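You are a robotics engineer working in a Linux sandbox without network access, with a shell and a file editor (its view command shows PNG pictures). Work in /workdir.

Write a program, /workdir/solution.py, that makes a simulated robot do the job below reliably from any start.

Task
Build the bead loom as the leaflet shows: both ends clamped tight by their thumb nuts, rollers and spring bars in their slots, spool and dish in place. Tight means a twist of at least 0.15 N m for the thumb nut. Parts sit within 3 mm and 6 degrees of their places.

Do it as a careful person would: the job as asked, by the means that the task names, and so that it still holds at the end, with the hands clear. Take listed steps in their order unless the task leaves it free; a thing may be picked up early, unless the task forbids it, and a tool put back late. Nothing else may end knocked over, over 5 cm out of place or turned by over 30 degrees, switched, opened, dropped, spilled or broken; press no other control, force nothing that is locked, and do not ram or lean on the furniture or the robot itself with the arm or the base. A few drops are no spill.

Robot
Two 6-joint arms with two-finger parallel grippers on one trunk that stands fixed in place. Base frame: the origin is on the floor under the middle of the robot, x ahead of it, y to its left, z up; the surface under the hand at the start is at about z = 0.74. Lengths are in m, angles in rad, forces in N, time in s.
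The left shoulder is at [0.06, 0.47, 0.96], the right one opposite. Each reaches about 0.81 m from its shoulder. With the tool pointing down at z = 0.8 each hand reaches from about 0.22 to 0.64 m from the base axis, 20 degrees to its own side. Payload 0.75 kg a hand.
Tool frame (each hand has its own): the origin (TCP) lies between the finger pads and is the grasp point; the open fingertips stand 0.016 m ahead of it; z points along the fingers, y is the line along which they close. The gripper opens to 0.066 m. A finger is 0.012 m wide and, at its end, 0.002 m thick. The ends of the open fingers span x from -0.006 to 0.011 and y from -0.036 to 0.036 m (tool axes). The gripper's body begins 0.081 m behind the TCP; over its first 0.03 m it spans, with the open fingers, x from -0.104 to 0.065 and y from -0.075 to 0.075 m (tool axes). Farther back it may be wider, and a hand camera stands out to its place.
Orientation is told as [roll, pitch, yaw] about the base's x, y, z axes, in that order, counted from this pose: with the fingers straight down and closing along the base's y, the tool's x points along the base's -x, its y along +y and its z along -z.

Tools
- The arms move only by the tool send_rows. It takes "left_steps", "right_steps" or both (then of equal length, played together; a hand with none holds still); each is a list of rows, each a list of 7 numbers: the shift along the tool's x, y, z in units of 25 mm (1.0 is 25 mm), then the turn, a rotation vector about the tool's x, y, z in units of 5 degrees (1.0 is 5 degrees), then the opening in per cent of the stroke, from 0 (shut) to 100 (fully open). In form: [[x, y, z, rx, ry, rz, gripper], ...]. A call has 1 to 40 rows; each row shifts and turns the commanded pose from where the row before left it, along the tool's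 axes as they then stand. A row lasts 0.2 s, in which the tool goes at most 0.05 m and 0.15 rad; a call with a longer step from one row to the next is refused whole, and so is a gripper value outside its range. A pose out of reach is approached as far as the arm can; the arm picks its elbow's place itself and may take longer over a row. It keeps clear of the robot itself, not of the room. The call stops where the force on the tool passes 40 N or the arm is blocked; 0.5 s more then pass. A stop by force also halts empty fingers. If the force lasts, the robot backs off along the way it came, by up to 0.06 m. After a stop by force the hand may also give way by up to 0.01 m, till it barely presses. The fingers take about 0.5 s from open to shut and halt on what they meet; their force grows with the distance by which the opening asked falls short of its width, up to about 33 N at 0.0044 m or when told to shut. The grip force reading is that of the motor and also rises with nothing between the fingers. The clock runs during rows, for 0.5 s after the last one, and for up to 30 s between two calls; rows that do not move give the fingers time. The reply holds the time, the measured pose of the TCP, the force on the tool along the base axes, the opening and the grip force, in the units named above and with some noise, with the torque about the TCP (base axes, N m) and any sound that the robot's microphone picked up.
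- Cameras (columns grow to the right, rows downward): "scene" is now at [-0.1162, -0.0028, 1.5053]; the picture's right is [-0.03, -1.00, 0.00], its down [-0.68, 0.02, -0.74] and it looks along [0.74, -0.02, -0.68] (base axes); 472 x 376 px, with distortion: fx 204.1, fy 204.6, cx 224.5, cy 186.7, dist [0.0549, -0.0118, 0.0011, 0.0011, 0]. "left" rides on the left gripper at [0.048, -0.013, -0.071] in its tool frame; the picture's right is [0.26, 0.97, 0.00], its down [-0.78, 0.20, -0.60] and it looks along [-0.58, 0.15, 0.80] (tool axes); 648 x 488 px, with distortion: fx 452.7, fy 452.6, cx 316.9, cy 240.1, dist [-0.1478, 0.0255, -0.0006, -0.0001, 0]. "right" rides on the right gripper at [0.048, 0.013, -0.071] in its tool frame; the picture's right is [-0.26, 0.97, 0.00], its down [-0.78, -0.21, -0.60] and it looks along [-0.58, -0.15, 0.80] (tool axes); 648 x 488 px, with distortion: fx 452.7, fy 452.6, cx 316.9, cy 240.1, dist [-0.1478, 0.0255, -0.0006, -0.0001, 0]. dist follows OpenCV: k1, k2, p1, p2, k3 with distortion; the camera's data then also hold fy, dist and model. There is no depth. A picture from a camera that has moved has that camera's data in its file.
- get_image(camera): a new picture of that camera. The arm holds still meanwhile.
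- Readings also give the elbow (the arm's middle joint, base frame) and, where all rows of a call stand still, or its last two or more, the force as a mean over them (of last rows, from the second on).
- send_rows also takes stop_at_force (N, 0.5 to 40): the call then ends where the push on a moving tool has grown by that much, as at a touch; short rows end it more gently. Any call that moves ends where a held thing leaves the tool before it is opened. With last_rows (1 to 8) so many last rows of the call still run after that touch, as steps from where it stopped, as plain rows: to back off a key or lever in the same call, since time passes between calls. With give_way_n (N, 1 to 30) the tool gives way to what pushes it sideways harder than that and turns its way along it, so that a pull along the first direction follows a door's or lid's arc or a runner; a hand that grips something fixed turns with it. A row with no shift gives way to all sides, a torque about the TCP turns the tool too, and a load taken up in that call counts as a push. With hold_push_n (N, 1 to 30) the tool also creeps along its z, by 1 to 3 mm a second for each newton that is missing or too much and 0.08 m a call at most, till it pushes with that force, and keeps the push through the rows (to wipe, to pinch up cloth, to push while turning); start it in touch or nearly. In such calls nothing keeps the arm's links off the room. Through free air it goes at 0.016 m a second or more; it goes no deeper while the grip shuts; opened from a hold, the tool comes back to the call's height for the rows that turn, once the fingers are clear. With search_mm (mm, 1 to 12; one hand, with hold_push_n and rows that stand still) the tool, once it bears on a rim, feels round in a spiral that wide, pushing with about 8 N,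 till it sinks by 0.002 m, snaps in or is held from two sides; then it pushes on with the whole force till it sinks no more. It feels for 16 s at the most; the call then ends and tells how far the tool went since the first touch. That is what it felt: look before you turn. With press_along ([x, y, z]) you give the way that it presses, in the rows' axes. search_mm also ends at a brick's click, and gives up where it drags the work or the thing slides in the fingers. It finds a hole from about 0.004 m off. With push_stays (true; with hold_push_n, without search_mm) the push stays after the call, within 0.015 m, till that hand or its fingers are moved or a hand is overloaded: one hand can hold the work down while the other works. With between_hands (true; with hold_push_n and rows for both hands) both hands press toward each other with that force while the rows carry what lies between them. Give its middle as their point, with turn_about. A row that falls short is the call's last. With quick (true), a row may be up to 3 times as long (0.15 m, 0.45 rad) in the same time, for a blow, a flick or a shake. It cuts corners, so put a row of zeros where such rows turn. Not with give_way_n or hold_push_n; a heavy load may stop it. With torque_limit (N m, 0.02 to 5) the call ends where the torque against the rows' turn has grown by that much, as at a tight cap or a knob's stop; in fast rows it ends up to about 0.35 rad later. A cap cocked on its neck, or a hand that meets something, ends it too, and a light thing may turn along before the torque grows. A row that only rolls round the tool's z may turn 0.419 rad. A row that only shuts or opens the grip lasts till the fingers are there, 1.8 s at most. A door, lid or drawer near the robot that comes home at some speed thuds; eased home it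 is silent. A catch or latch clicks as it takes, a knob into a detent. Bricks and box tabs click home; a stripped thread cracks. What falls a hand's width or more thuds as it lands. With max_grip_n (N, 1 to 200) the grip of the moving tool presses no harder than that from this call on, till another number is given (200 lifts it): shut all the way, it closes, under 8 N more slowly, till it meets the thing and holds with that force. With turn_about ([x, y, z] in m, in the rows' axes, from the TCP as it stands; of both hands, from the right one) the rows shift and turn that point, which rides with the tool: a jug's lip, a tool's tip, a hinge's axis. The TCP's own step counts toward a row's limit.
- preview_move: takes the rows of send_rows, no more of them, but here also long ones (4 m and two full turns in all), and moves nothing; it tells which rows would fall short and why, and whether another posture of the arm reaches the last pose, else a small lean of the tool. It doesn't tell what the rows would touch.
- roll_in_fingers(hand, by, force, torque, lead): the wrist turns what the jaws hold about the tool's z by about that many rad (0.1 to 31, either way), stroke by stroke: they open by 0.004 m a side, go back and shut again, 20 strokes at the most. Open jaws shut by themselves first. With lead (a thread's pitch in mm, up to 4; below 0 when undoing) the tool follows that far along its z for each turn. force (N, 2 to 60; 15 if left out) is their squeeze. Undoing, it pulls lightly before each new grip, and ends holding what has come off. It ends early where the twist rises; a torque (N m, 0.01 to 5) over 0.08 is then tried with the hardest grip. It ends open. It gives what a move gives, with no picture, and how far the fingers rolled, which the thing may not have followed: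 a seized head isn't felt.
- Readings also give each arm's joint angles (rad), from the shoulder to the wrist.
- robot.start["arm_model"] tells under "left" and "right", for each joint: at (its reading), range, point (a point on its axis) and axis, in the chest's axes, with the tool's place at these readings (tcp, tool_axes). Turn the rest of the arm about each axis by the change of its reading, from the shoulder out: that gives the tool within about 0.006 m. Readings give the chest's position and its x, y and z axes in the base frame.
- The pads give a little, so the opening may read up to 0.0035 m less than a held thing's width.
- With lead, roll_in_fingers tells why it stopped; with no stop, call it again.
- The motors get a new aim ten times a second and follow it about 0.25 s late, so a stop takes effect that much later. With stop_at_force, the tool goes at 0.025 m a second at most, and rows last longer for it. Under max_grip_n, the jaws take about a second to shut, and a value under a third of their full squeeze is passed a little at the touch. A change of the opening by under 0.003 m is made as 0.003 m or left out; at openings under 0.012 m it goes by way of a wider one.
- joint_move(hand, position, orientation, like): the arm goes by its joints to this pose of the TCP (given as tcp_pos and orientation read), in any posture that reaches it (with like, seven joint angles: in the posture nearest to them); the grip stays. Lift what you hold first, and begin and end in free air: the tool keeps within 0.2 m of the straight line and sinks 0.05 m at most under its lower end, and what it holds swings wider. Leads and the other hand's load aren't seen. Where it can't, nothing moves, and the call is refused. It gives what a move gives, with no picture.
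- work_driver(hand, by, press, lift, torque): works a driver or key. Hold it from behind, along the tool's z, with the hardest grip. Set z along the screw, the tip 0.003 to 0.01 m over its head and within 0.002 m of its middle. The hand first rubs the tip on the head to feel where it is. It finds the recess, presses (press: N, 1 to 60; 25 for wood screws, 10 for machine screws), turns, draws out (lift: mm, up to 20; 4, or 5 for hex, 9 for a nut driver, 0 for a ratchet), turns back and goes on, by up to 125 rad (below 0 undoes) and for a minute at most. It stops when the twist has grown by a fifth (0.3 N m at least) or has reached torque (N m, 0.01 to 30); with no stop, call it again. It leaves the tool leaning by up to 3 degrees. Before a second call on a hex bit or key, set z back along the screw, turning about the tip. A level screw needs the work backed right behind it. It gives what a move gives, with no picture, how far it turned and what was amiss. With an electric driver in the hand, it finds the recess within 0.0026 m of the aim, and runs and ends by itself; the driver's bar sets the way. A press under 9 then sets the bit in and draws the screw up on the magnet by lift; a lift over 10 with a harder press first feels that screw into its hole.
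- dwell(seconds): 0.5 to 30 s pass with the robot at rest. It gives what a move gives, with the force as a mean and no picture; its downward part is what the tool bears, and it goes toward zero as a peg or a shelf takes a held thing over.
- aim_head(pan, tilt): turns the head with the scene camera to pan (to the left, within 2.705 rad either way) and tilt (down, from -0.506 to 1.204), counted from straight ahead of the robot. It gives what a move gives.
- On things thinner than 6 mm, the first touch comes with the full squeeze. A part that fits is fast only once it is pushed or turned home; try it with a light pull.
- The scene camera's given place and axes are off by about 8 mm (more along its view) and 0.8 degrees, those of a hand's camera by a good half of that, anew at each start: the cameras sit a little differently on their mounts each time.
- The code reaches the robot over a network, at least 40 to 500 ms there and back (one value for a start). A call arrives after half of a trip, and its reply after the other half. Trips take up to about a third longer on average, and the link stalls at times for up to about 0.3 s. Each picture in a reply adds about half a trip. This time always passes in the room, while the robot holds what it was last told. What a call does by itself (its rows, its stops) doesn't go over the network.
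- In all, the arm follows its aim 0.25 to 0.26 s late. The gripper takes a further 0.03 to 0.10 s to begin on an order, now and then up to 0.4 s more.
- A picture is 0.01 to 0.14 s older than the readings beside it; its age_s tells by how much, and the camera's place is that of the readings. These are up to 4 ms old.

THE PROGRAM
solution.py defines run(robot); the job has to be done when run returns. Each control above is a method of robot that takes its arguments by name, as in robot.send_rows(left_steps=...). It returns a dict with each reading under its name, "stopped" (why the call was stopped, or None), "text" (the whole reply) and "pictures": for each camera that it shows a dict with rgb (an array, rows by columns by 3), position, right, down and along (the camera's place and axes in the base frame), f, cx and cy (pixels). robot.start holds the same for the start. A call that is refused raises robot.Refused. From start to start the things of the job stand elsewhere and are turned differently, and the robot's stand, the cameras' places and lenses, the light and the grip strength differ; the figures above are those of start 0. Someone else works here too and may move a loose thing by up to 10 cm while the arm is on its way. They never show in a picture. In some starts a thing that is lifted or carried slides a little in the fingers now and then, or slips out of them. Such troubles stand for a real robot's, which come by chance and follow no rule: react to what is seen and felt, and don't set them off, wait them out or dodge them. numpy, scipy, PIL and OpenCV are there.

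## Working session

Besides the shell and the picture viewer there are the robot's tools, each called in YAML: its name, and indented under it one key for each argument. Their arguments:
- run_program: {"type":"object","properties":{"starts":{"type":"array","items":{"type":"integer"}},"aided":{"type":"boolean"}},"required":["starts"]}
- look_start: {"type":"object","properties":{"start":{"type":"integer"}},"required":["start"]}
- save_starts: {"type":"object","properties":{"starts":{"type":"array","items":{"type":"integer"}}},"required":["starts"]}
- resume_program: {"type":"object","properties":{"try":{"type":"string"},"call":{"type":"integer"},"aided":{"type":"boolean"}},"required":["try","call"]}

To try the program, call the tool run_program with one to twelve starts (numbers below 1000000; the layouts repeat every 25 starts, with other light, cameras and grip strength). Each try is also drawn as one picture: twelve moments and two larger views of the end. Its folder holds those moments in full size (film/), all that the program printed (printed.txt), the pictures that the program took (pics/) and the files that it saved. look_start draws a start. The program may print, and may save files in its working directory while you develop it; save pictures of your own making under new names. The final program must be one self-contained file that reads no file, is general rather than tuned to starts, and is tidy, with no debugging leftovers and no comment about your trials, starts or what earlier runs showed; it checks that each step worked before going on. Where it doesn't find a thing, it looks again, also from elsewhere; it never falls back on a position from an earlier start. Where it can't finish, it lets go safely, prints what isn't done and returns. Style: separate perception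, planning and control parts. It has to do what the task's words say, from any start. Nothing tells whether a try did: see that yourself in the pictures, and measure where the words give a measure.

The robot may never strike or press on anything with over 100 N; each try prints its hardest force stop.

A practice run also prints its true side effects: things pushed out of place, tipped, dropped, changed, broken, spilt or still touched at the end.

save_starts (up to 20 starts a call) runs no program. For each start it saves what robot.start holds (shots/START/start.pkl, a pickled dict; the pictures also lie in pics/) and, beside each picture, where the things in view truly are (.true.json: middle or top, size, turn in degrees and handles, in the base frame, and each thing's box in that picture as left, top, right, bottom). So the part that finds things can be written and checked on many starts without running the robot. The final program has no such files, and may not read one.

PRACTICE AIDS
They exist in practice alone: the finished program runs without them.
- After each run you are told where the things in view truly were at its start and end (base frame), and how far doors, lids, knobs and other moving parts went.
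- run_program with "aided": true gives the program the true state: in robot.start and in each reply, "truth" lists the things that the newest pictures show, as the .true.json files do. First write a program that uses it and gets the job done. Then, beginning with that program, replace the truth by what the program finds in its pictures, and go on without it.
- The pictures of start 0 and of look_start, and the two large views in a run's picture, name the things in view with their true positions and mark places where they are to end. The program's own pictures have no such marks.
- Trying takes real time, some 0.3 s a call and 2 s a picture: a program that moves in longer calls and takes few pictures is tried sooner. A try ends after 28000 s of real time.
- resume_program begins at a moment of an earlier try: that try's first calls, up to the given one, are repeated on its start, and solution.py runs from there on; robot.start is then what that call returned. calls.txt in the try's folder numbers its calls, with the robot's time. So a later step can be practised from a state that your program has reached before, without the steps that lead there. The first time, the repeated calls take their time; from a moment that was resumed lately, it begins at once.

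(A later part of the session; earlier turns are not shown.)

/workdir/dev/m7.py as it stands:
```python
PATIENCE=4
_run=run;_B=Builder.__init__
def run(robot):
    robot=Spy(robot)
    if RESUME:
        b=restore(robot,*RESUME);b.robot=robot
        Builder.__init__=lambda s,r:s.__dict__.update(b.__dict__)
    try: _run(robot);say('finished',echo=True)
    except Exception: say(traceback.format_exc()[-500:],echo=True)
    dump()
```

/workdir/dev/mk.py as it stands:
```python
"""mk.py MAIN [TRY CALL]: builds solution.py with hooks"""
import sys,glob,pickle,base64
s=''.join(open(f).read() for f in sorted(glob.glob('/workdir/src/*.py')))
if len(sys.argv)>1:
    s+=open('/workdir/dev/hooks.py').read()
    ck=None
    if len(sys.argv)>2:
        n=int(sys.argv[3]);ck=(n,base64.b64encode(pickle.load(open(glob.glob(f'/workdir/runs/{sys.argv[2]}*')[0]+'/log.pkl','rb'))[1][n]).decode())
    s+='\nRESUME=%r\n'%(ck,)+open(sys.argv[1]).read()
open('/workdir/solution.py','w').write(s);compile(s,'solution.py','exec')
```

```bash
cd /workdir/dev; awk '$1<=480' ../runs/037_start117/log.txt | awk '!($3=="fit" && $1==434 && ++c>6)' | cut -c1-150 | head -130; grep -B1 "unmoved" ../runs/037_start117/log.txt | cut -c1-130
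```

```text
411 0s CHECKPOINT
411 0s TIGHTEN nut[390.6  75.7 770. ]
412 902s   go l [368.04  87.76 870.06] err [ 1.54 -0.51  1.41 -0.05 -0.12 -0.11] F [-4.6, 6.0, 2.0] w65.8
413 902s   fit 413 loom01  m0.84 e0.84 p0.82 s0.42 [ 0.82  0.12  0.05 -0.01 -0.14 -0.25]
414 903s   go l [392.26  73.33 824.66] err [-0.62  0.44  0.59  0.24  0.11  0.64] F [-6.6, 8.3, 1.9] w37.8
415 904s   go l [392.63  73.68 806.57] err [-0.25  0.79 -0.5   0.05 -0.1   0.02] F [1.4, -3.0, 2.6] w37.8
416 905s   go l [393.36  73.93 796.56] err [ 0.48  1.04 -0.08  0.11  0.04 -0.08] F [0.2, -0.2, 1.8] w37.8
417 906s   go l [393.92  73.27 791.27] err [ 1.04  0.38 -0.37  0.02 -0.15  0.01] F [1.5, -0.8, 3.0] w37.8
418 907s   grip 37.7 -> 37.8 0.0 [393.82  73.37 790.97]
419 907s   fit 419 loom01  m0.76 e0.76 p0.82 s0.28 [-0.78 -0.09  0.8  -0.05  0.13  0.15]
419 907s   fit 419 nut held m0.27 e0.27 p0.62 s1.00 [ 2.64 -6.64 -5.29  0.15  0.12 -0.  ]
420 921s   ratchet (3, 1, 0.0327) twist 0.06 w19.0 20.9 [391.27  74.54 791.55]
420 921s SETBACK the fingers slid off the nut
420 921s RECOVER
422 923s   grip 28.8 -> 28.8 0.1 [391.56  74.22 791.65]
423 925s   go l [391.74  74.32 872.46] err [ 0.18  0.1   2.46 -0.27 -0.26  0.01] F [0.6, 0.1, -4.9] w28.8
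424 926s joint_move {'hand': 'left'} stopped: None 
424 926s CHECKPOINT
424 926s TIGHTEN nut[390.7  75.6 769.5]
424 926s CONFIRM left nut[390.7  75.6 769.5]
425 927s   go l [371.52  98.87 877.44] err [ 0.23 -1.15  0.11 -0.02 -0.01 -0.23] F [7.3, -9.7, -0.3] w65.8
426 927s   fit 426 loom01  m0.76 e0.76 p0.79 s0.44 [6.82 1.17 0.63 0.   0.1  0.42]
426 927s   fit 426 nut  m0.25 e0.28 p0.52 s1.00 [-2.96 -0.01 -3.91 -0.86 -0.48  0.  ]
427 930s   go l [363.29  58.69 906.1 ] err [-2.6  -1.69 -1.38 -0.04  0.32 -0.18] F [-7.2, 12.7, -1.2] w65.8
428 930s   fit 428 loom01  m0.76 e0.76 p0.85 s0.42 [-0.61 -0.71 -0.   -0.19  0.15  0.41]
428 930s   fit 428 nut  m0.33 e0.33 p0.64 s0.96 [-2.24 -0.33 -5.59 -0.74 -0.51  0.  ]
429 934s   go l [379.14  96.74 857.78] err [ 0.21 -0.19 -0.04  0.5  -0.07  0.09] F [4.5, -8.2, -3.1] w65.8
430 934s   fit 430 loom01  m0.72 e0.72 p0.85 s0.42 [ 0.41  0.16  1.03  0.16  0.04 -0.12]
430 934s   fit 430 nut  m0.17 e0.23 p0.43 s1.00 [-3.77 -1.   -3.81  0.53 -4.23 -0.01]
431 944s   go l [431.18 108.41 925.6 ] err [ 1.06  2.52 -0.74  0.4  -0.08  0.24] F [-12.4, 8.3, -1.0] w65.8
432 944s   fit 432 loom01  m0.76 e0.76 p0.78 s0.55 [-0.83  0.31  0.38  0.22 -0.02  0.22]
432 944s   fit 432 nut  m0.31 e0.40 p0.45 s1.00 [-3.7  -0.8   8.84 -0.95 -4.65 -0.02]
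433 947s   go l [405.7  110.43 876.04] err [ 1.08  0.97 -0.8   0.21 -0.2   0.15] F [8.5, -4.7, -2.8] w65.8
434 947s   fit 434 loom01  m0.68 e0.68 p0.79 s0.39 [ 0.28 -0.51 -0.34 -0.33  0.09 -0.03]
434 947s   fit 434 nut  m0.29 e0.35 p0.48 s1.00 [-3.97 -3.5  -4.47  1.23 -4.35  0.04]
434 947s   fit 426 nut  m0.32 e0.34 p0.57 s1.00 [-11.19  -3.13  -1.71  14.83  10.83  -0.24]
434 947s   fit 428 nut  m0.36 e0.40 p0.55 s1.00 [-16.64  -5.7    5.32  -7.93  33.4    1.46]
434 947s   fit 430 nut  m0.28 e0.34 p0.46 s1.00 [-12.26  -3.19  -2.03  -1.61  27.49   0.03]
434 947s   fit 432 nut  m0.39 e0.44 p0.53 s1.00 [-8.71 -0.91  2.28  9.8  17.9  -0.22]
434 947s SETBACK the nut isn't in its place
434 947s RECOVER
436 970s   grip 66.0 -> 65.8 0.0 [404.93 110.43 878.64]
437 971s   go l [405.01 110.32 878.74] err [ 0.09 -0.11  0.1  -0.07 -0.07  0.06] F [-6.0, 4.3, -0.4] w65.8
438 972s joint_move {'hand': 'left'} stopped: None 
438 972s CHECKPOINT
438 972s CARRY_OUT left nut[395.1  73.6 782.2]->nut[370. 360. 740.] cost 1.5 lean -30
438 972s TAKE left nut[395.1  73.6 782.2] 
439 979s   go l [329.   54.5 818.2] err [-1.53 -0.68 -0.43 -0.38  0.07 -0.13] F [0.2, -1.3, 2.3] w65.8
440 979s   fit 440 nut  m0.83 e0.83 p0.68 s1.00 [ 0.24 -0.79  0.91  0.03 -0.25 -2.59]
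441 981s   go l [344.39  63.44 808.84] err [-0.18 -0.64 -1.62 -0.15  0.43  0.09] F [-0.3, 7.2, 2.7] w37.8
442 982s   go l [359.8   67.8  801.05] err [ 0.69  1.15 -0.98  0.32  0.16  0.07] F [-3.1, 7.2, 4.5] w37.8
443 982s   fit 443 nut held m0.69 e0.75 p0.55 s1.00 [-3.01 -0.71  0.33  0.07 -0.59 -0.03]
443 982s   unmoved nut True
444 984s   go l [366.19  68.32 797.94] err [ 0.46  0.5  -0.25  0.32 -0.06  0.18] F [-2.7, 7.3, 4.0] w37.8
445 984s   go l [370.57  67.44 796.  ] err [-0.69 -1.37  1.03 -0.47 -0.19 -0.25] F [-2.3, 3.3, 3.5] w37.8
446 985s   go l [374.86  70.78 791.65] err [-0.68  1.21 -0.84  0.02 -0.02  0.07] F [-3.0, 7.9, 4.4] w37.8
447 986s   grip 0.0 -> 24.9 21.1 [374.74  70.29 791.44]
447 986s LIFT left nut[395.4  72.8 783.1]
448 988s   go l [375.22  69.78 819.27] err [ 0.48 -0.51 -2.17  0.3   0.    0.25] F [3.3, -8.4, -6.8] w24.9
448 988s BRING left nut[370. 360. 740.]
449 994s   go l [376.36 356.9  798.92] err [-0.83  1.05  0.15  0.05 -0.16  0.05] F [2.1, -1.0, 2.1] w24.9
450 994s   fit 450 nut held m0.80 e0.80 p0.71 s1.00 [-0.15 -0.54  0.37  0.19  0.03  0.11]
451 996s   go l [376.56 357.   781.21] err [-0.9   0.77  0.04 -0.01  0.23 -0.16] F [-6.1, 1.4, 2.2] w24.9
452 996s   fit 452 nut held m0.83 e0.83 p0.66 s1.00 [-0.07 -0.17 -0.11  0.61 -0.46  0.36]
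452 996s INSERT left nut[370. 360. 740.] 
453 997s   go l [377.16 355.81 773.26] err [-0.3  -0.31 -0.79  0.19  0.18 -0.09] F [-6.5, 3.3, 2.1] w24.9
454 998s   go l [379.14 355.91 764.16] err [ 1.69 -0.21 -0.1   0.11 -0.44  0.12] F [-5.0, 0.8, 3.0] w24.9
455 999s   go l [378.75 356.72 762.07] err [ 1.3   0.6   4.51  0.11 -0.1  -0.14] F [-4.1, 2.6, 11.8] w24.9
455 999s RELEASE left nut[371.3 360.7 741. ]
457 1001s   grip 37.7 -> 37.8 0.1 [379.06 357.11 762.07]
458 1003s   go l [395.68 347.23 794.12] err [ 1.07 -0.14  0.8  -0.1  -0.4   0.08] F [-1.4, 0.7, -5.6] w37.8
458 1003s CHECKPOINT
458 1003s CARRY_OUT left nut[370. 360. 740.]->nut[397.6  76.7 769.4] cost 0.3 lean 0
458 1003s TAKE left nut[370. 360. 740.] 
459 1005s   go l [353.48 354.87 815.76] err [-0.42  0.11  0.44 -0.01  0.37  0.16] F [6.0, -3.3, -4.3] w65.8
460 1005s   fit 460 nut  m0.79 e0.79 p0.67 s1.00 [ 1.61  0.88 -0.8   0.04  0.59  0.  ]
461 1006s   go l [373.78 359.92 793.77] err [ 0.29 -0.27  0.04 -0.01 -0.1  -0.17] F [-5.6, 0.9, 1.9] w37.8
462 1008s   go l [372.57 360.98 776.56] err [-0.92  0.78 -0.17 -0.02  0.04 -0.25] F [1.9, -0.8, 2.6] w37.8
463 1008s   fit 463 nut held m0.56 e0.56 p0.62 s1.00 [ 0.04 -0.18  0.65  0.01 -2.3  -0.  ]
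463 1008s   unmoved nut True
464 1009s   go l [372.62 360.86 766.97] err [-0.86  0.67 -0.73  0.09 -0.   -0.12] F [1.7, -0.1, 2.7] w37.8
465 1010s   go l [372.59 361.26 762.36] err [-0.9   1.07 -0.34  0.06  0.01 -0.02] F [2.5, -1.3, 3.9] w37.8
466 1011s   grip 0.0 -> 24.9 21.1 [372.48 361.16 762.06]
466 1011s LIFT left nut[371.6 360.9 739.2]
467 1013s   go l [372.78 360.32 792.47] err [ 0.29 -0.84  0.4  -0.02  0.05  0.25] F [-1.1, 0.9, -6.4] w24.9
467 1013s BRING left nut[397.6  76.7 769.4]
468 1019s   go l [396.26  76.18 845.53] err [-1.76  0.05  0.55 -0.08  0.12 -0.3 ] F [-4.1, 4.4, 1.4] w24.9
469 1019s   fit 469 nut held m0.81 e0.81 p0.78 s0.96 [-0.52 -0.21  0.53  0.37  0.63 -0.  ]
469 1019s   fit 469 loom01  m0.76 e0.76 p0.77 s0.28 [ 0.66  0.5   0.77 -0.07  0.15 -0.49]
470 1020s   go l [396.03  79.06 834.2 ] err [-1.84  2.18 -2.13  0.52  0.29 -0.06] F [1.7, -1.3, 2.2] w24.9
471 1021s   go l [396.9   78.14 817.59] err [-0.96  1.26 -0.74  0.4   0.26 -0.15] F [1.6, -1.7, 2.0] w24.9
472 1021s   fit 472 nut held m0.79 e0.79 p0.78 s0.96 [ 0.13 -0.12 -0.27  0.2   0.04  0.  ]
472 1021s INSERT left nut[397.8  76.8 770.2] 
473 1023s   go l [397.63  77.04 810.32] err [-0.33  0.24 -0.74  0.1   0.04  0.37] F [1.6, -1.4, 2.1] w24.9
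474 1024s   go l [397.86  76.95 800.33] err [-0.11  0.15 -0.99  0.06 -0.1   0.03] F [1.5, -1.4, 2.0] w24.9
475 1025s   go l [397.93  76.74 798.51] err [-0.04 -0.06  2.65 -0.1  -0.06  0.01] F [0.3, 0.4, 10.7] w24.9
475 1025s RELEASE left nut[397.8  76.7 775.4]
477 1027s   grip 37.7 -> 37.8 0.0 [397.83  76.74 798.61]
478 1029s   go l [396.88  77.9  834.62] err [-0.38  0.92 -0.18  0.06 -0.06 -0.05] F [-0.3, -0.2, -5.6] w37.8
478 1029s CONFIRM left nut[397.8  76.8 770.2]
479 1030s   go l [369.16  91.04 878.11] err [ 0.42 -1.38  0.62 -0.33 -0.12  0.  ] F [6.5, -8.1, -2.0] w65.8
480 1030s   fit 480 loom01  m0.78 e0.78 p0.81 s0.44 [-0.02  0.14  0.59 -0.06 -0.    0.1 ]
480 1030s   fit 480 nut  m0.95 e0.95 p0.89 s1.00 [ 0.09 -0.78  0.83  0.28  1.65 -0.01]
480 1030s CHECKPOINT
480 1030s TIGHTEN nut[397.8  77.  770.1]
443 982s   fit 443 nut held m0.69 e0.75 p0.55 s1.00 [-3.01 -0.71  0.33  0.07 -0.59 -0.03]
443 982s   unmoved nut True
--
463 1008s   fit 463 nut held m0.56 e0.56 p0.62 s1.00 [ 0.04 -0.18  0.65  0.01 -2.3  -0.  ]
463 1008s   unmoved nut True
--
641 1522s   fit 641 roller held m0.73 e0.75 p0.59 s0.60 [ 0.09 -0.1  -0.32  0.17 -0.37 -0.17]
641 1522s   unmoved roller True
--
665 1555s   fit 665 roller held m0.74 e0.78 p0.57 s0.52 [ 0.08  0.39 -0.24 -0.    0.   -0.16]
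665 1555s   unmoved roller True
--
689 1588s   fit 689 bar held m0.51 e0.51 p0.65 s0.70 [ 0.89  0.15 -1.04 -0.1   0.19  0.98]
689 1588s   unmoved bar True
--
714 1627s   fit 714 bar held m0.56 e0.56 p0.73 s0.68 [ 1.32  0.03 -2.53  0.4  -0.82  0.17]
714 1627s   unmoved bar True
--
740 1666s   fit 740 spool held m0.87 e0.87 p0.81 s1.00 [ 0.01 -0.46  0.47  0.22  0.13 -0.  ]
740 1666s   unmoved spool True
--
770 1709s   fit 770 dish held m0.75 e0.75 p0.80 s1.00 [-0.17  0.01  0.18 -0.01 -0.04  0.  ]
770 1709s   unmoved dish True
```

```bash
cd /workdir; python dev/mk.py dev/m7.py
```

```text
(no output)
```

run_program:
  starts: [112,116,114,104,123,118,124,125,126,127,129,130]

```text
start 112: the program ran to its end; ended at 1133 s after 586 calls; force stops 0; side effects: none; picture: runs/038_start112/film.png
truly, at the start (base frame, m): bead loom board middle [0.518, 0.058, 0.763], turned -10.0 degrees; bead loom end middle [0.369, 0.263, 0.771], turned 29.0 degrees; warp roller middle [0.587, 0.358, 0.756], turned -115.0 degrees; spring bar middle [0.57, 0.324, 0.755], turned -115.0 degrees; bead loom end middle [0.431, -0.241, 0.771], turned -99.0 degrees; warp roller middle [0.554, 0.289, 0.756], turned -115.0 degrees; spring bar middle [0.538, 0.255, 0.755], turned -115.0 degrees; bead dish middle [0.562, -0.182, 0.751], turned -4.0 degrees; warp spool middle [0.609, -0.246, 0.757], turned -71.0 degrees; thumb nut middle [0.642, -0.115, 0.747], turned 11.0 degrees; thumb nut middle [0.544, -0.324, 0.747], turned 83.0 degrees; loom peg middle [0.469, -0.788, 0.776], turned -90.0 degrees; loom peg middle [0.469, -0.832, 0.776], turned -90.0 degrees; loom peg middle [0.513, -0.788, 0.776], turned -90.0 degrees; loom peg middle [0.513, -0.832, 0.776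], turned -90.0 degrees; loom peg middle [0.557, -0.788, 0.776], turned -90.0 degrees
truly, at the end (base frame, m): bead loom board middle [0.397, 0.044, 0.763], turned 36.0 degrees; bead loom end middle [0.314, -0.016, 0.791], turned -144.0 degrees; warp roller middle [0.514, 0.127, 0.79], turned -144.0 degrees; spring bar middle [0.487, 0.109, 0.816], turned -144.0 degrees; bead loom end middle [0.479, 0.103, 0.791], turned 36.0 degrees; warp roller middle [0.28, -0.041, 0.79], turned -144.0 degrees; spring bar middle [0.307, -0.023, 0.816], turned -144.0 degrees; bead dish middle [0.412, 0.023, 0.764], turned 31.0 degrees; warp spool middle [0.376, 0.073, 0.777], turned -35.0 degrees; thumb nut middle [0.449, 0.081, 0.777], turned 26.0 degrees; thumb nut middle [0.345, 0.006, 0.777], turned 27.0 degrees; roller rest middle [0.559, 0.308, 0.752], turned -113.0 degrees
379 854s SETBACK the left arm was stopped: stopped in row 36 (left hand): the held thing left the tool; the co
586 1133s finished

start 116: the program ran to its end; ended at 1251 s after 527 calls; force stops 0; side effects: none; picture: runs/038_start116/film.png
truly, at the start (base frame, m): bead loom board middle [0.412, 0.02, 0.763], turned 26.0 degrees; bead loom end middle [0.35, 0.323, 0.771], turned -131.0 degrees; warp roller middle [0.543, 0.359, 0.756], turned -86.0 degrees; spring bar middle [0.546, 0.322, 0.755], turned -86.0 degrees; bead loom end middle [0.328, -0.332, 0.771], turned 42.0 degrees; warp roller middle [0.548, 0.284, 0.756], turned -86.0 degrees; spring bar middle [0.551, 0.246, 0.755], turned -86.0 degrees; bead dish middle [0.666, -0.268, 0.751], turned 90.0 degrees; warp spool middle [0.649, -0.107, 0.757], turned -45.0 degrees; thumb nut middle [0.448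, -0.185, 0.747], turned -84.0 degrees; thumb nut middle [0.607, -0.26, 0.747], turned 132.0 degrees
truly, at the end (base frame, m): bead loom board middle [0.373, 0.057, 0.763], turned 42.0 degrees; bead loom end middle [0.297, -0.011, 0.791], turned -137.0 degrees; warp roller middle [0.48, 0.154, 0.79], turned -137.0 degrees; spring bar middle [0.456, 0.132, 0.816], turned -137.0 degrees; bead loom end middle [0.448, 0.126, 0.791], turned 43.0 degrees; warp roller middle [0.267, -0.04, 0.79], turned -137.0 degrees; spring bar middle [0.291, -0.019, 0.816], turned -137.0 degrees; bead dish middle [0.391, 0.038, 0.764], turned 142.0 degrees; warp spool middle [0.349, 0.083, 0.777], turned 28.0 degrees; thumb nut middle [0.326, 0.014, 0.777], turned -93.0 degrees; thumb nut middle [0.42, 0.1, 0.777], turned 109.0 degrees; roller rest middle [0.545, 0.303, 0.752], turned -86.0 degrees
527 1251s finished

start 114: the program ran to its end; ended at 1377 s after 577 calls; force stops 0; side effects: none; picture: runs/038_start114/film.png
truly, at the start (base frame, m): bead loom board middle [0.433, -0.026, 0.763], turned 16.0 degrees; bead loom end middle [0.329, 0.218, 0.771], turned 167.0 degrees; warp roller middle [0.538, 0.282, 0.756], turned -69.0 degrees; spring bar middle [0.551, 0.247, 0.755], turned -69.0 degrees; bead loom end middle [0.336, -0.225, 0.771], turned -114.0 degrees; warp roller middle [0.565, 0.211, 0.756], turned -69.0 degrees; spring bar middle [0.578, 0.176, 0.755], turned -69.0 degrees; bead dish middle [0.601, -0.3, 0.751], turned 117.0 degrees; warp spool middle [0.656, -0.19, 0.757], turned 106.0 degrees; thumb nut middle [0.554, -0.179, 0.747], turned -95.0 degrees; thumb nut middle [0.434, -0.316, 0.747], turned -160.0 degrees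; roller rest middle [0.558, 0.229, 0.752], turned -69.0 degrees
truly, at the end (base frame, m): bead loom board middle [0.322, 0.094, 0.763], turned 42.0 degrees; bead loom end middle [0.398, 0.162, 0.791], turned 42.0 degrees; warp roller middle [0.429, 0.189, 0.79], turned -138.0 degrees; spring bar middle [0.406, 0.168, 0.816], turned -139.0 degrees; bead loom end middle [0.246, 0.026, 0.791], turned -138.0 degrees; warp roller middle [0.215, -0.003, 0.79], turned -138.0 degrees; spring bar middle [0.239, 0.019, 0.816], turned -139.0 degrees; bead dish middle [0.339, 0.075, 0.764], turned 170.0 degrees; warp spool middle [0.298, 0.121, 0.777], turned 158.0 degrees; thumb nut middle [0.37, 0.137, 0.777], turned -32.0 degrees; thumb nut middle [0.274, 0.051, 0.777], turned -176.0 degrees; roller rest middle [0.553, 0.232, 0.752], turned -68.0 degrees
97 178s SETBACK the end twists in the fingers
577 1376s finished

start 104: the program ran to its end; ended at 992 s after 526 calls; force stops 0; side effects: none; picture: runs/038_start104/film.png
truly, at the start (base frame, m): bead loom board middle [0.478, 0.11, 0.763], turned 91.0 degrees; bead loom end middle [0.346, 0.377, 0.771], turned 3.0 degrees; warp roller middle [0.63, 0.406, 0.756], turned -78.0 degrees; spring bar middle [0.638, 0.369, 0.755], turned -78.0 degrees; bead loom end middle [0.415, -0.258, 0.771], turned -20.0 degrees; warp roller middle [0.646, 0.332, 0.756], turned -78.0 degrees; spring bar middle [0.654, 0.294, 0.755], turned -78.0 degrees; bead dish middle [0.649, -0.2, 0.751], turned -82.0 degrees; warp spool middle [0.549, -0.137, 0.757], turned -74.0 degrees; thumb nut middle [0.577, 0.066, 0.747], turned -142.0 degrees; thumb nut middle [0.513, -0.217, 0.747], turned 148.0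 degrees; roller rest middle [0.642, 0.35, 0.752], turned -78.0 degrees
truly, at the end (base frame, m): bead loom board middle [0.42, 0.074, 0.763], turned 47.0 degrees; bead loom end middle [0.49, 0.148, 0.791], turned 47.0 degrees; warp roller middle [0.519, 0.178, 0.79], turned -133.0 degrees; spring bar middle [0.497, 0.155, 0.816], turned -133.0 degrees; bead loom end middle [0.35, -0.001, 0.791], turned -134.0 degrees; warp roller middle [0.322, -0.032, 0.79], turned -134.0 degrees; spring bar middle [0.344, -0.008, 0.816], turned -134.0 degrees; bead dish middle [0.439, 0.056, 0.764], turned -26.0 degrees; warp spool middle [0.394, 0.099, 0.777], turned -16.0 degrees; thumb nut middle [0.464, 0.121, 0.777], turned -146.0 degrees; thumb nut middle [0.376, 0.027, 0.777], turned 121.0 degrees; loom peg middle [0.469, -0.688, 0.776], turned -90.0 degrees; roller rest middle [0.644, 0.351, 0.752], turned -77.0 degrees; loom peg middle [0.513, -0.688, 0.776], turned -90.0 degrees; loom peg middle [0.469, -0.732, 0.776], turned -90.0 degrees
526 992s finished

start 123: the program ran to its end; ended at 1238 s after 692 calls; force stops 0; side effects: none; picture: runs/038_start123/film.png
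truly, at the start (base frame, m): bead loom board middle [0.395, 0.071, 0.763], turned -179.0 degrees; bead loom end middle [0.444, 0.28, 0.771], turned -70.0 degrees; warp roller middle [0.634, 0.425, 0.756], turned -98.0 degrees; spring bar middle [0.629, 0.388, 0.755], turned -98.0 degrees; bead loom end middle [0.372, -0.181, 0.771], turned -89.0 degrees; warp roller middle [0.624, 0.35, 0.756], turned -98.0 degrees; spring bar middle [0.619, 0.312, 0.755], turned -98.0 degrees; bead dish middle [0.671, -0.266, 0.751], turned -104.0 degrees; warp spool middle [0.572, -0.187, 0.757], turned 23.0 degrees; thumb nut middle [0.594, -0.073, 0.747], turned 101.0 degrees; thumb nut middle [0.672, -0.196, 0.747], turned -66.0 degrees; roller rest middle [0.626, 0.368, 0.752], turned -98.0 degrees
truly, at the end (base frame, m): bead loom board middle [0.407, 0.072, 0.763], turned -158.0 degrees; bead loom end middle [0.313, 0.034, 0.791], turned -158.0 degrees; warp roller middle [0.541, 0.126, 0.79], turned -158.0 degrees; spring bar middle [0.304, 0.029, 0.816], turned -158.0 degrees; bead loom end middle [0.502, 0.11, 0.791], turned 22.0 degrees; warp roller middle [0.274, 0.017, 0.79], turned -158.0 degrees; spring bar middle [0.511, 0.113, 0.816], turned -158.0 degrees; bead dish middle [0.397, 0.097, 0.764], turned -53.0 degrees; warp spool middle [0.42, 0.039, 0.777], turned 47.0 degrees; thumb nut middle [0.348, 0.048, 0.777], turned 167.0 degrees; thumb nut middle [0.466, 0.096, 0.777], turned -70.0 degrees; roller rest middle [0.626, 0.37, 0.752], turned -98.0 degrees; loom peg middle [0.469, -0.738, 0.776], turned -90.0 degrees
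362 724s SETBACK the left arm was stopped: stopped in row 25 (left hand): the held thing left the tool; the co
440 862s SETBACK the left arm was stopped: stopped in row 28 (left hand): the held thing left the tool; the co
482 925s SETBACK the left arm was stopped: stopped in row 28 (left hand): the held thing left the tool; the co
692 1238s finished

start 118: the program ran to its end; ended at 1133 s after 564 calls; force stops 0; side effects: none; picture: runs/038_start118/film.png
truly, at the start (base frame, m): bead loom board middle [0.412, 0.126, 0.763], turned -172.0 degrees; bead loom end middle [0.257, 0.354, 0.771], turned 46.0 degrees; warp roller middle [0.616, 0.411, 0.756], turned -118.0 degrees; spring bar middle [0.598, 0.378, 0.755], turned -118.0 degrees; bead loom end middle [0.355, -0.123, 0.771], turned 76.0 degrees; warp roller middle [0.58, 0.345, 0.756], turned -118.0 degrees; spring bar middle [0.562, 0.311, 0.755], turned -118.0 degrees; bead dish middle [0.715, -0.249, 0.751], turned 120.0 degrees; warp spool middle [0.64, -0.083, 0.757], turned 68.0 degrees; thumb nut middle [0.509, -0.099, 0.747], turned -177.0 degrees; thumb nut middle [0.656, -0.144, 0.747], turned -144.0 degrees; loom peg middle [0.469, -0.738, 0.776], turned -90.0 degrees; loom peg middle [0.469, -0.782, 0.776], turned -90.0 degrees; loom peg middle [0.513, -0.738, 0.776], turned -90.0 degrees; roller rest middle [0.588, 0.361, 0.752], turned -118.0 degrees; loom peg middle [0.513, -0.782, 0.776], turned -90.0 degrees
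truly, at the end (base frame, m): bead loom board middle [0.409, 0.092, 0.763], turned -151.0 degrees; bead loom end middle [0.32, 0.041, 0.791], turned -151.0 degrees; warp roller middle [0.284, 0.02, 0.79], turned -151.0 degrees; spring bar middle [0.312, 0.036, 0.816], turned -151.0 degrees; bead loom end middle [0.498, 0.141, 0.791], turned 30.0 degrees; warp roller middle [0.535, 0.161, 0.79], turned -150.0 degrees; spring bar middle [0.507, 0.146, 0.816], turned -150.0 degrees; bead dish middle [0.396, 0.115, 0.764], turned -171.0 degrees; warp spool middle [0.426, 0.06, 0.777], turned 110.0 degrees; thumb nut middle [0.353, 0.06, 0.777], turned 161.0 degrees; thumb nut middle [0.465, 0.123, 0.777], turned -147.0 degrees; roller rest middle [0.585, 0.363, 0.752], turned -119.0 degrees
69 140s SETBACK no room to grip the end
564 1133s finished

start 124: the program ran to its end; ended at 1163 s after 551 calls; force stops 0; side effects: none; picture: runs/038_start124/film.png
truly, at the start (base frame, m): bead loom board middle [0.453, 0.007, 0.763], turned 19.0 degrees; bead loom end middle [0.343, 0.205, 0.771], turned 106.0 degrees; warp roller middle [0.647, 0.366, 0.756], turned -106.0 degrees; spring bar middle [0.636, 0.329, 0.755], turned -106.0 degrees; bead loom end middle [0.587, -0.331, 0.771], turned -20.0 degrees; warp roller middle [0.626, 0.293, 0.756], turned -106.0 degrees; spring bar middle [0.615, 0.257, 0.755], turned -106.0 degrees; bead dish middle [0.756, -0.258, 0.751], turned 117.0 degrees; warp spool middle [0.654, -0.178, 0.757], turned -95.0 degrees; thumb nut middle [0.562, -0.173, 0.747], turned -116.0 degrees; thumb nut middle [0.501, -0.162, 0.747], turned -9.0 degrees; roller rest middle [0.631, 0.311, 0.752], turned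 -106.0 degrees
truly, at the end (base frame, m): bead loom board middle [0.404, 0.056, 0.763], turned 34.0 degrees; bead loom end middle [0.489, 0.113, 0.791], turned 34.0 degrees; warp roller middle [0.524, 0.135, 0.79], turned -146.0 degrees; spring bar middle [0.31, -0.006, 0.816], turned -146.0 degrees; bead loom end middle [0.319, 0.0, 0.791], turned -146.0 degrees; warp roller middle [0.285, -0.024, 0.79], turned -146.0 degrees; spring bar middle [0.498, 0.118, 0.816], turned -146.0 degrees; bead dish middle [0.419, 0.035, 0.764], turned -139.0 degrees; warp spool middle [0.384, 0.086, 0.777], turned -62.0 degrees; thumb nut middle [0.457, 0.092, 0.777], turned -55.0 degrees; thumb nut middle [0.351, 0.021, 0.777], turned -40.0 degrees; roller rest middle [0.626, 0.312, 0.752], turned -107.0 degrees
551 1163s finished

start 125: the program ran to its end; ended at 1071 s after 543 calls; force stops 0; side effects: none; picture: runs/038_start125/film.png
truly, at the start (base frame, m): bead loom board middle [0.461, 0.059, 0.763], turned 20.0 degrees; bead loom end middle [0.42, 0.29, 0.771], turned -43.0 degrees; warp roller middle [0.576, 0.346, 0.756], turned -71.0 degrees; spring bar middle [0.589, 0.31, 0.755], turned -71.0 degrees; bead loom end middle [0.45, -0.17, 0.771], turned -40.0 degrees; warp roller middle [0.601, 0.274, 0.756], turned -71.0 degrees; spring bar middle [0.613, 0.238, 0.755], turned -71.0 degrees; bead dish middle [0.614, -0.265, 0.751], turned 75.0 degrees; warp spool middle [0.705, -0.302, 0.757], turned 59.0 degrees; thumb nut middle [0.624, -0.117, 0.747], turned -116.0 degrees; thumb nut middle [0.586, -0.199, 0.747], turned -154.0 degrees; roller rest middle [0.595, 0.292, 0.752], turned -71.0 degrees
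truly, at the end (base frame, m): bead loom board middle [0.417, 0.054, 0.763], turned 34.0 degrees; bead loom end middle [0.334, -0.004, 0.791], turned -146.0 degrees; warp roller middle [0.299, -0.027, 0.79], turned -146.0 degrees; spring bar middle [0.325, -0.01, 0.816], turned -145.0 degrees; bead loom end middle [0.502, 0.112, 0.791], turned 34.0 degrees; warp roller middle [0.537, 0.135, 0.79], turned -146.0 degrees; spring bar middle [0.51, 0.117, 0.816], turned -146.0 degrees; bead dish middle [0.432, 0.033, 0.764], turned 119.0 degrees; warp spool middle [0.397, 0.084, 0.777], turned 105.0 degrees; thumb nut middle [0.47, 0.09, 0.777], turned -141.0 degrees; thumb nut middle [0.365, 0.018, 0.777], turned -168.0 degrees; roller rest middle [0.593, 0.293, 0.752], turned -71.0 degrees
543 1071s finished

start 126: the program ran to its end; ended at 1355 s after 627 calls; force stops 0; side effects: none; picture: runs/038_start126/film.png
truly, at the start (base frame, m): bead loom board middle [0.468, -0.02, 0.763], turned 171.0 degrees; bead loom end middle [0.436, 0.263, 0.771], turned 175.0 degrees; warp roller middle [0.586, 0.295, 0.756], turned -103.0 degrees; spring bar middle [0.577, 0.258, 0.755], turned -103.0 degrees; bead loom end middle [0.35, -0.258, 0.771], turned 52.0 degrees; warp roller middle [0.569, 0.221, 0.756], turned -103.0 degrees; spring bar middle [0.561, 0.184, 0.755], turned -103.0 degrees; bead dish middle [0.52, -0.342, 0.751], turned 7.0 degrees; warp spool middle [0.62, -0.156, 0.757], turned 44.0 degrees; thumb nut middle [0.519, -0.145, 0.747], turned 143.0 degrees; thumb nut middle [0.542, -0.211, 0.747], turned -132.0 degrees; loom peg middle [0.469, -0.788, 0.776], turned -90.0 degrees; loom peg middle [0.469, -0.832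, 0.776], turned -90.0 degrees; loom peg middle [0.513, -0.788, 0.776], turned -90.0 degrees; loom peg middle [0.513, -0.832, 0.776], turned -90.0 degrees; loom peg middle [0.557, -0.788, 0.776], turned -90.0 degrees
truly, at the end (base frame, m): bead loom board middle [0.389, 0.046, 0.763], turned -149.0 degrees; bead loom end middle [0.476, 0.1, 0.791], turned 31.0 degrees; warp roller middle [0.512, 0.121, 0.79], turned -149.0 degrees; spring bar middle [0.294, -0.013, 0.816], turned -148.0 degrees; bead loom end middle [0.302, -0.007, 0.791], turned -148.0 degrees; warp roller middle [0.267, -0.029, 0.79], turned -148.0 degrees; spring bar middle [0.485, 0.104, 0.816], turned -149.0 degrees; bead dish middle [0.376, 0.069, 0.764], turned 98.0 degrees; warp spool middle [0.408, 0.016, 0.777], turned 65.0 degrees; thumb nut middle [0.335, 0.013, 0.777], turned 110.0 degrees; thumb nut middle [0.444, 0.079, 0.777], turned -127.0 degrees; roller rest middle [0.571, 0.239, 0.752], turned -102.0 degrees
627 1355s finished

start 127: the program ran to its end; ended at 1143 s after 605 calls; force stops 0; side effects: none; picture: runs/038_start127/film.png
truly, at the start (base frame, m): bead loom board middle [0.452, 0.047, 0.763], turned -22.0 degrees; bead loom end middle [0.375, 0.254, 0.771], turned -34.0 degrees; warp roller middle [0.603, 0.355, 0.756], turned -93.0 degrees; spring bar middle [0.601, 0.317, 0.755], turned -93.0 degrees; bead loom end middle [0.419, -0.149, 0.771], turned 3.0 degrees; warp roller middle [0.599, 0.279, 0.756], turned -93.0 degrees; spring bar middle [0.597, 0.241, 0.755], turned -93.0 degrees; bead dish middle [0.652, -0.363, 0.751], turned -71.0 degrees; warp spool middle [0.631, -0.155, 0.757], turned -97.0 degrees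; thumb nut middle [0.551, -0.117, 0.747], turned -84.0 degrees; thumb nut middle [0.584, -0.278, 0.747], turned -128.0 degrees; roller rest middle [0.6, 0.297, 0.752], turned -93.0 degrees
truly, at the end (base frame, m): bead loom board middle [0.395, 0.054, 0.763], turned 37.0 degrees; bead loom end middle [0.314, -0.007, 0.791], turned -143.0 degrees; warp roller middle [0.28, -0.033, 0.79], turned -143.0 degrees; spring bar middle [0.306, -0.014, 0.816], turned -143.0 degrees; bead loom end middle [0.477, 0.115, 0.791], turned 37.0 degrees; warp roller middle [0.511, 0.14, 0.79], turned -143.0 degrees; spring bar middle [0.486, 0.12, 0.816], turned -143.0 degrees; bead dish middle [0.411, 0.033, 0.764], turned -14.0 degrees; warp spool middle [0.374, 0.083, 0.777], turned -51.0 degrees; thumb nut middle [0.447, 0.092, 0.777], turned -78.0 degrees; thumb nut middle [0.344, 0.016, 0.777], turned -113.0 degrees; roller rest middle [0.596, 0.299, 0.752], turned -93.0 degrees
605 1143s finished

start 129: the program ran to its end; ended at 1032 s after 476 calls; force stops 0; side effects: none; picture: runs/038_start129/film.png
truly, at the start (base frame, m): bead loom board middle [0.478, 0.11, 0.763], turned 91.0 degrees; bead loom end middle [0.346, 0.377, 0.771], turned 3.0 degrees; warp roller middle [0.63, 0.406, 0.756], turned -78.0 degrees; spring bar middle [0.638, 0.369, 0.755], turned -78.0 degrees; bead loom end middle [0.415, -0.258, 0.771], turned -20.0 degrees; warp roller middle [0.646, 0.332, 0.756], turned -78.0 degrees; spring bar middle [0.654, 0.295, 0.755], turned -78.0 degrees; bead dish middle [0.649, -0.2, 0.751], turned -82.0 degrees; warp spool middle [0.549, -0.137, 0.757], turned -74.0 degrees; thumb nut middle [0.577, 0.066, 0.747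], turned -142.0 degrees; thumb nut middle [0.513, -0.217, 0.747], turned 148.0 degrees
truly, at the end (base frame, m): bead loom board middle [0.43, 0.085, 0.763], turned 49.0 degrees; bead loom end middle [0.497, 0.162, 0.791], turned 50.0 degrees; warp roller middle [0.336, -0.025, 0.79], turned -131.0 degrees; spring bar middle [0.503, 0.17, 0.816], turned -130.0 degrees; bead loom end middle [0.363, 0.007, 0.791], turned -131.0 degrees; warp roller middle [0.525, 0.194, 0.79], turned -130.0 degrees; spring bar middle [0.357, 0.0, 0.816], turned -131.0 degrees; bead dish middle [0.45, 0.068, 0.764], turned -33.0 degrees; warp spool middle [0.402, 0.108, 0.777], turned -34.0 degrees; thumb nut middle [0.472, 0.133, 0.777], turned -173.0 degrees; thumb nut middle [0.388, 0.036, 0.777], turned 128.0 degrees; loom peg middle [0.469, -0.688, 0.776], turned -90.0 degrees; roller rest middle [0.638, 0.355, 0.752], turned -78.0 degrees; loom peg middle [0.513, -0.688, 0.776], turned -90.0 degrees; loom peg middle [0.469, -0.732, 0.776], turned -90.0 degrees
476 1032s finished

start 130: the program ran to its end; ended at 1181 s after 580 calls; force stops 0; side effects: none; picture: runs/038_start130/film.png
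truly, at the start (base frame, m): bead loom board middle [0.509, 0.035, 0.763], turned 165.0 degrees; bead loom end middle [0.379, 0.308, 0.771], turned 148.0 degrees; warp roller middle [0.567, 0.356, 0.756], turned -113.0 degrees; spring bar middle [0.552, 0.321, 0.755], turned -113.0 degrees; bead loom end middle [0.371, -0.3, 0.771], turned -22.0 degrees; warp roller middle [0.537, 0.286, 0.756], turned -113.0 degrees; spring bar middle [0.522, 0.252, 0.755], turned -113.0 degrees; bead dish middle [0.577, -0.253, 0.751], turned 6.0 degrees; warp spool middle [0.55, -0.123, 0.757], turned 15.0 degrees; thumb nut middle [0.494, -0.24, 0.747], turned -105.0 degrees; thumb nut middle [0.435, -0.163, 0.747], turned 163.0 degrees; roller rest middle [0.544, 0.303, 0.752], turned -113.0 degrees
truly, at the end (base frame, m): bead loom board middle [0.382, 0.048, 0.763], turned -140.0 degrees; bead loom end middle [0.303, -0.017, 0.791], turned -141.0 degrees; warp roller middle [0.492, 0.14, 0.79], turned -140.0 degrees; spring bar middle [0.296, -0.024, 0.816], turned -140.0 degrees; bead loom end middle [0.46, 0.113, 0.791], turned 40.0 degrees; warp roller middle [0.272, -0.045, 0.79], turned -141.0 degrees; spring bar middle [0.468, 0.119, 0.816], turned -139.0 degrees; bead dish middle [0.365, 0.067, 0.764], turned 75.0 degrees; warp spool middle [0.405, 0.021, 0.777], turned 34.0 degrees; thumb nut middle [0.431, 0.089, 0.777], turned 129.0 degrees; thumb nut middle [0.333, 0.007, 0.777], turned 138.0 degrees; roller rest middle [0.543, 0.304, 0.752], turned -113.0 degrees
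580 1181s finished
```

```bash
cd /workdir/dev; cat /tmp/tw.sh; bash /tmp/tw.sh 038_start112 038_start114 038_start123 038_start116 038_start129 038_start130 | cut -c1-420; wc -l m8.py m9.py m1[0-6].py; cat m16.py; cat m15.py
```

```text
for d in "$@"; do echo "== $d"; grep -E "ratchet|TIGHTEN|SETBACK" runs/$d/log.txt | awk '{ if ($3=="ratchet") printf "%s%s ", $8, ($4=="(1,"?"*":""); else printf "\n%s %s: ", $1,$3 }' | grep -v "^$" | cut -c1-420; echo; done
== 038_start112

== 038_start114

== 038_start123

== 038_start116

== 038_start129

== 038_start130

   31 m8.py
   36 m9.py
   24 m10.py
   36 m11.py
   27 m12.py
   42 m13.py
   34 m14.py
   40 m15.py
   63 m16.py
  333 total
# drops parts on purpose and photographs them (aided)
NAMES={'end':'bead loom end','nut':'thumb nut','roller':'warp roller','bar':'spring bar','spool':'warp spool','dish':'bead dish'}
def truth(robot):
    r=robot.get_image(camera='scene');t=r['truth'];return t['things'] if isinstance(t,dict) else t
def let_fall(b,arm,goal,rng):
    legs=plan_path(b.world,arm,goal);real=arm.send
    def send(rows,**k):
        n=len(rows);k0=int(rng.integers(1,min(n,7)+1)) if rng.random()<.45 else int(rng.integers(1,n+1))
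        rows=[list(r) for r in rows[:k0+2]];arm.opening=min(.066,arm.width+.004)
        for r in rows[k0-1:]: r[6]=100*arm.opening/.066
        for i in range(0,len(rows),40): arm.read(b.robot.send_rows(**{arm.hand+'_steps':rows[i:i+40]}))
        say('DROP row',k0,'of',n,arm.held.frame[:3,3]*1e3)
    arm.send=send;arm.follow(legs);del arm.send
    th=arm.held;b.world.lose(th);arm.held=None;arm.regain_track();b.recover();return th
def shoot(b,th,before):
    now=truth(b.robot);c=[t for t in now if t['name']==NAMES[th.kind]]
    others=[np.array(t['centre']) for t in before if t['name']==NAMES[th.kind]]
    others=[o for o in others if np.linalg.norm(o-th.start)>.02]
    c=[t for t in c if all(np.linalg.norm(np.array(t['centre'])-o)>.004 for o in others)]
    rec=dict(tag='drop',kind=th.kind,last=th.frame.copy(),views=[],truth=None,n=STATE['n']);checkpoint(b);LOG.append(rec)
    def look(point,span,used):
        arm=b.nearer_arm(point);v=b.look_at(arm,point,span,used=used);used.append(arm.joints)
        rec['views'].append(dict(no=v.no,hand=v.hand,camera=v.camera,tool=v.tool,joints=v.joints,width=v.width,tint=v.tint))
    used=[]
    for span in(.32,.24): look(np.r_[th.middle[:2],TABLE],span+.3*th.shape.radius,used)
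    if not c:
        c=[t for t in truth(b.robot) if t['name']==NAMES[th.kind]];c=[t for t in c if all(np.linalg.norm(np.array(t['centre'])-o)>.004 for o in others)]
    if not c: say('unseen',th.kind,echo=True);return
    t=rec['truth']=min(c,key=lambda t:np.linalg.norm(np.array(t['centre'])-th.middle));p=np.array(t['centre']);used=[]
    say(th.kind,'fell from',(th.middle*1e3).round(),'to',p*1e3,'tilt',t['tilt'],echo=True)
    for span in(.17,.2,.15): look(p+rng.normal(0,.005,3),span+.7*th.shape.radius,used)
    return t
rng=np.random.default_rng()
def run(robot):
    robot=Spy(robot);b=Builder(robot);w=b.world
    try:
        b.get_bearings();dropend=True
        for kind in['end','end','nut','nut','roller','bar','roller','bar','spool','dish']:
          try:
            things=[t for t in w.loose(kind) if not getattr(t,'done',0)]
            if not things: continue
            m=plan_move(w,b.arms,things,w.open_seats(kind))
            if not m.arm: continue
            if kind=='end' and not w.seated('end'):
                b.carry_out(m)
                if not m.seat.host: b.advance()
                continue
            before=truth(robot);m.thing.start=m.thing.middle
            b.take(m.arm,m.thing,m.grip);b.lift(m.arm,m.thing)
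            fr=plan_stance(w,m.arm,m.thing,m.seat.frame,inverse(m.arm.hold))[1]
            th=let_fall(b,m.arm,m.arm.calibration.joints(raised(fr,m.seat.entry+.035)@inverse(m.arm.hold)),rng)
            t=shoot(b,th,before)
            if t:
                fr=level(*t['centre'],t['yaw']*DEG)@shift(*-th.shape.middle);th=w.add(kind,fr,fr[2,3]);th.done=1
                if kind=='end' and t['tilt']<2 and abs(fr[2,3]-TABLE)<.002:
                    th.height=TABLE;v=b.look_at(m.arm,th.middle,.25)
                    if not w.track(v,th,.005,.1): th.frame=th.frame@spin(np.pi*Z);w.track(v,th,.005,.1)
                    for _ in range(2):
                        if w.loose('end'): b.carry_out(plan_move(w,b.arms,[th],w.open_seats('end')))
          except Exception as e:
            say('oops',kind,repr(e)[:80],echo=True);b.attempt(b.recover)
    except Exception: say(traceback.format_exc()[-500:],echo=True)
    dump()
def truth(arm):
    r=arm.robot.get_image(camera=arm.hand);T=r['truth'];T=T['things'] if isinstance(T,dict) else T
    p=arm.tool[:3,3];n=min([t for t in T if t['name']=='thumb nut'],key=lambda t:np.linalg.norm(t['centre']-p));b=[t for t in T if t['name']=='bead loom board'][0]
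    return n,b
def run(robot):
    global PADS
    robot=Spy(robot);b=restore(robot,*RESUME);W=b.world
    try:
        nut=[n for n in W.seated('nut') if not n.tight][0];arm,local=plan_tightening(b.arms,nut)
        stance=lambda:levelled(nut.seat)@local
        def yaw():
            N,B=truth(arm);return (N['yaw']-B['yaw'])%360,B['yaw']
        def centre():
            arm.grip(opening_for('nut'));W.follow_nut(arm.look(),nut)
        def stroke(tool,kind,**opt):
            goal=arm.calibration.joints(tool@shift(*PADS)@spin(SWING*Z)@shift(*-PADS))
            arm.heading,arm.opening=np.zeros(6),.0327 if kind!='wide' else .042
            arm.aim=goal+arm.lead(goal);rows=arm.rows_to([arm.aim],.012)
            R=lambda a:arm.row(spin(a*Z))
            rows+=[arm.row(),R(-SWING),R(-SWING),arm.row()];arm.opening=0
            if kind=='plain': rows+=[arm.row(),R(SWING),R(SWING)]
            if kind=='slow': rows+=[arm.row()]+[R(SWING/16)]*32
            if kind=='jerk': rows+=[arm.row()]+[R(SWING/4),arm.row(),arm.row(),arm.row()]*8
            arm.send(rows,max_grip_n=200,turn_about=PADS.tolist(),**opt)
            for bias in arm.biases.values(): bias[:5]+=.3*np.clip(goal-arm.joints,-.015,.015)[:5]
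            p=carry(inverse(arm.tool)@levelled(nut.seat),[0,0,0])/MM
            return '%.2f x%.1f t%.1f w%.1f %d/%d'%(arm.reply[arm.hand+'_moment'][2],p[0],p[2]-16,arm.width*1e3,*yaw())
        arm.ratchet(stance(),5,.0327,200);print(yaw())
        about=lambda v:shift(3.2*MM,0,11.5*MM)@spin(v)@shift(-3.2*MM,0,-11.5*MM)
        I=np.eye(4)
        for name,T,kind in [('plain',I,'plain')]+[('slow',I,'slow')]*2+[('jerk',I,'jerk')]*2+[('slow',I,'slow')]*2:
            out=[]
            for k in range(3):
                if k==0 or arm.width<.0243: centre()
                try: out.append(stroke(stance()@T,kind))
                except Setback as e:
                    out.append('STOP');arm.grip(opening_for('nut'));arm.go(raised(stance(),.06));arm.regain_track();b.refit(b.look_at(arm,nut.middle,.17,stance()[:3,:3]),W.board);b.approach(arm,nut,stance())
            print(name,' | '.join(out))
    except Exception: say(traceback.format_exc()[-500:],echo=True)
    dump()grep: runs/038_start112/log.txt: No such file or directory
grep: runs/038_start114/log.txt: No such file or directory
grep: runs/038_start123/log.txt: No such file or directory
grep: runs/038_start116/log.txt: No such file or directory
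grep: runs/038_start129/log.txt: No such file or directory
grep: runs/038_start130/log.txt: No such file or directory
```

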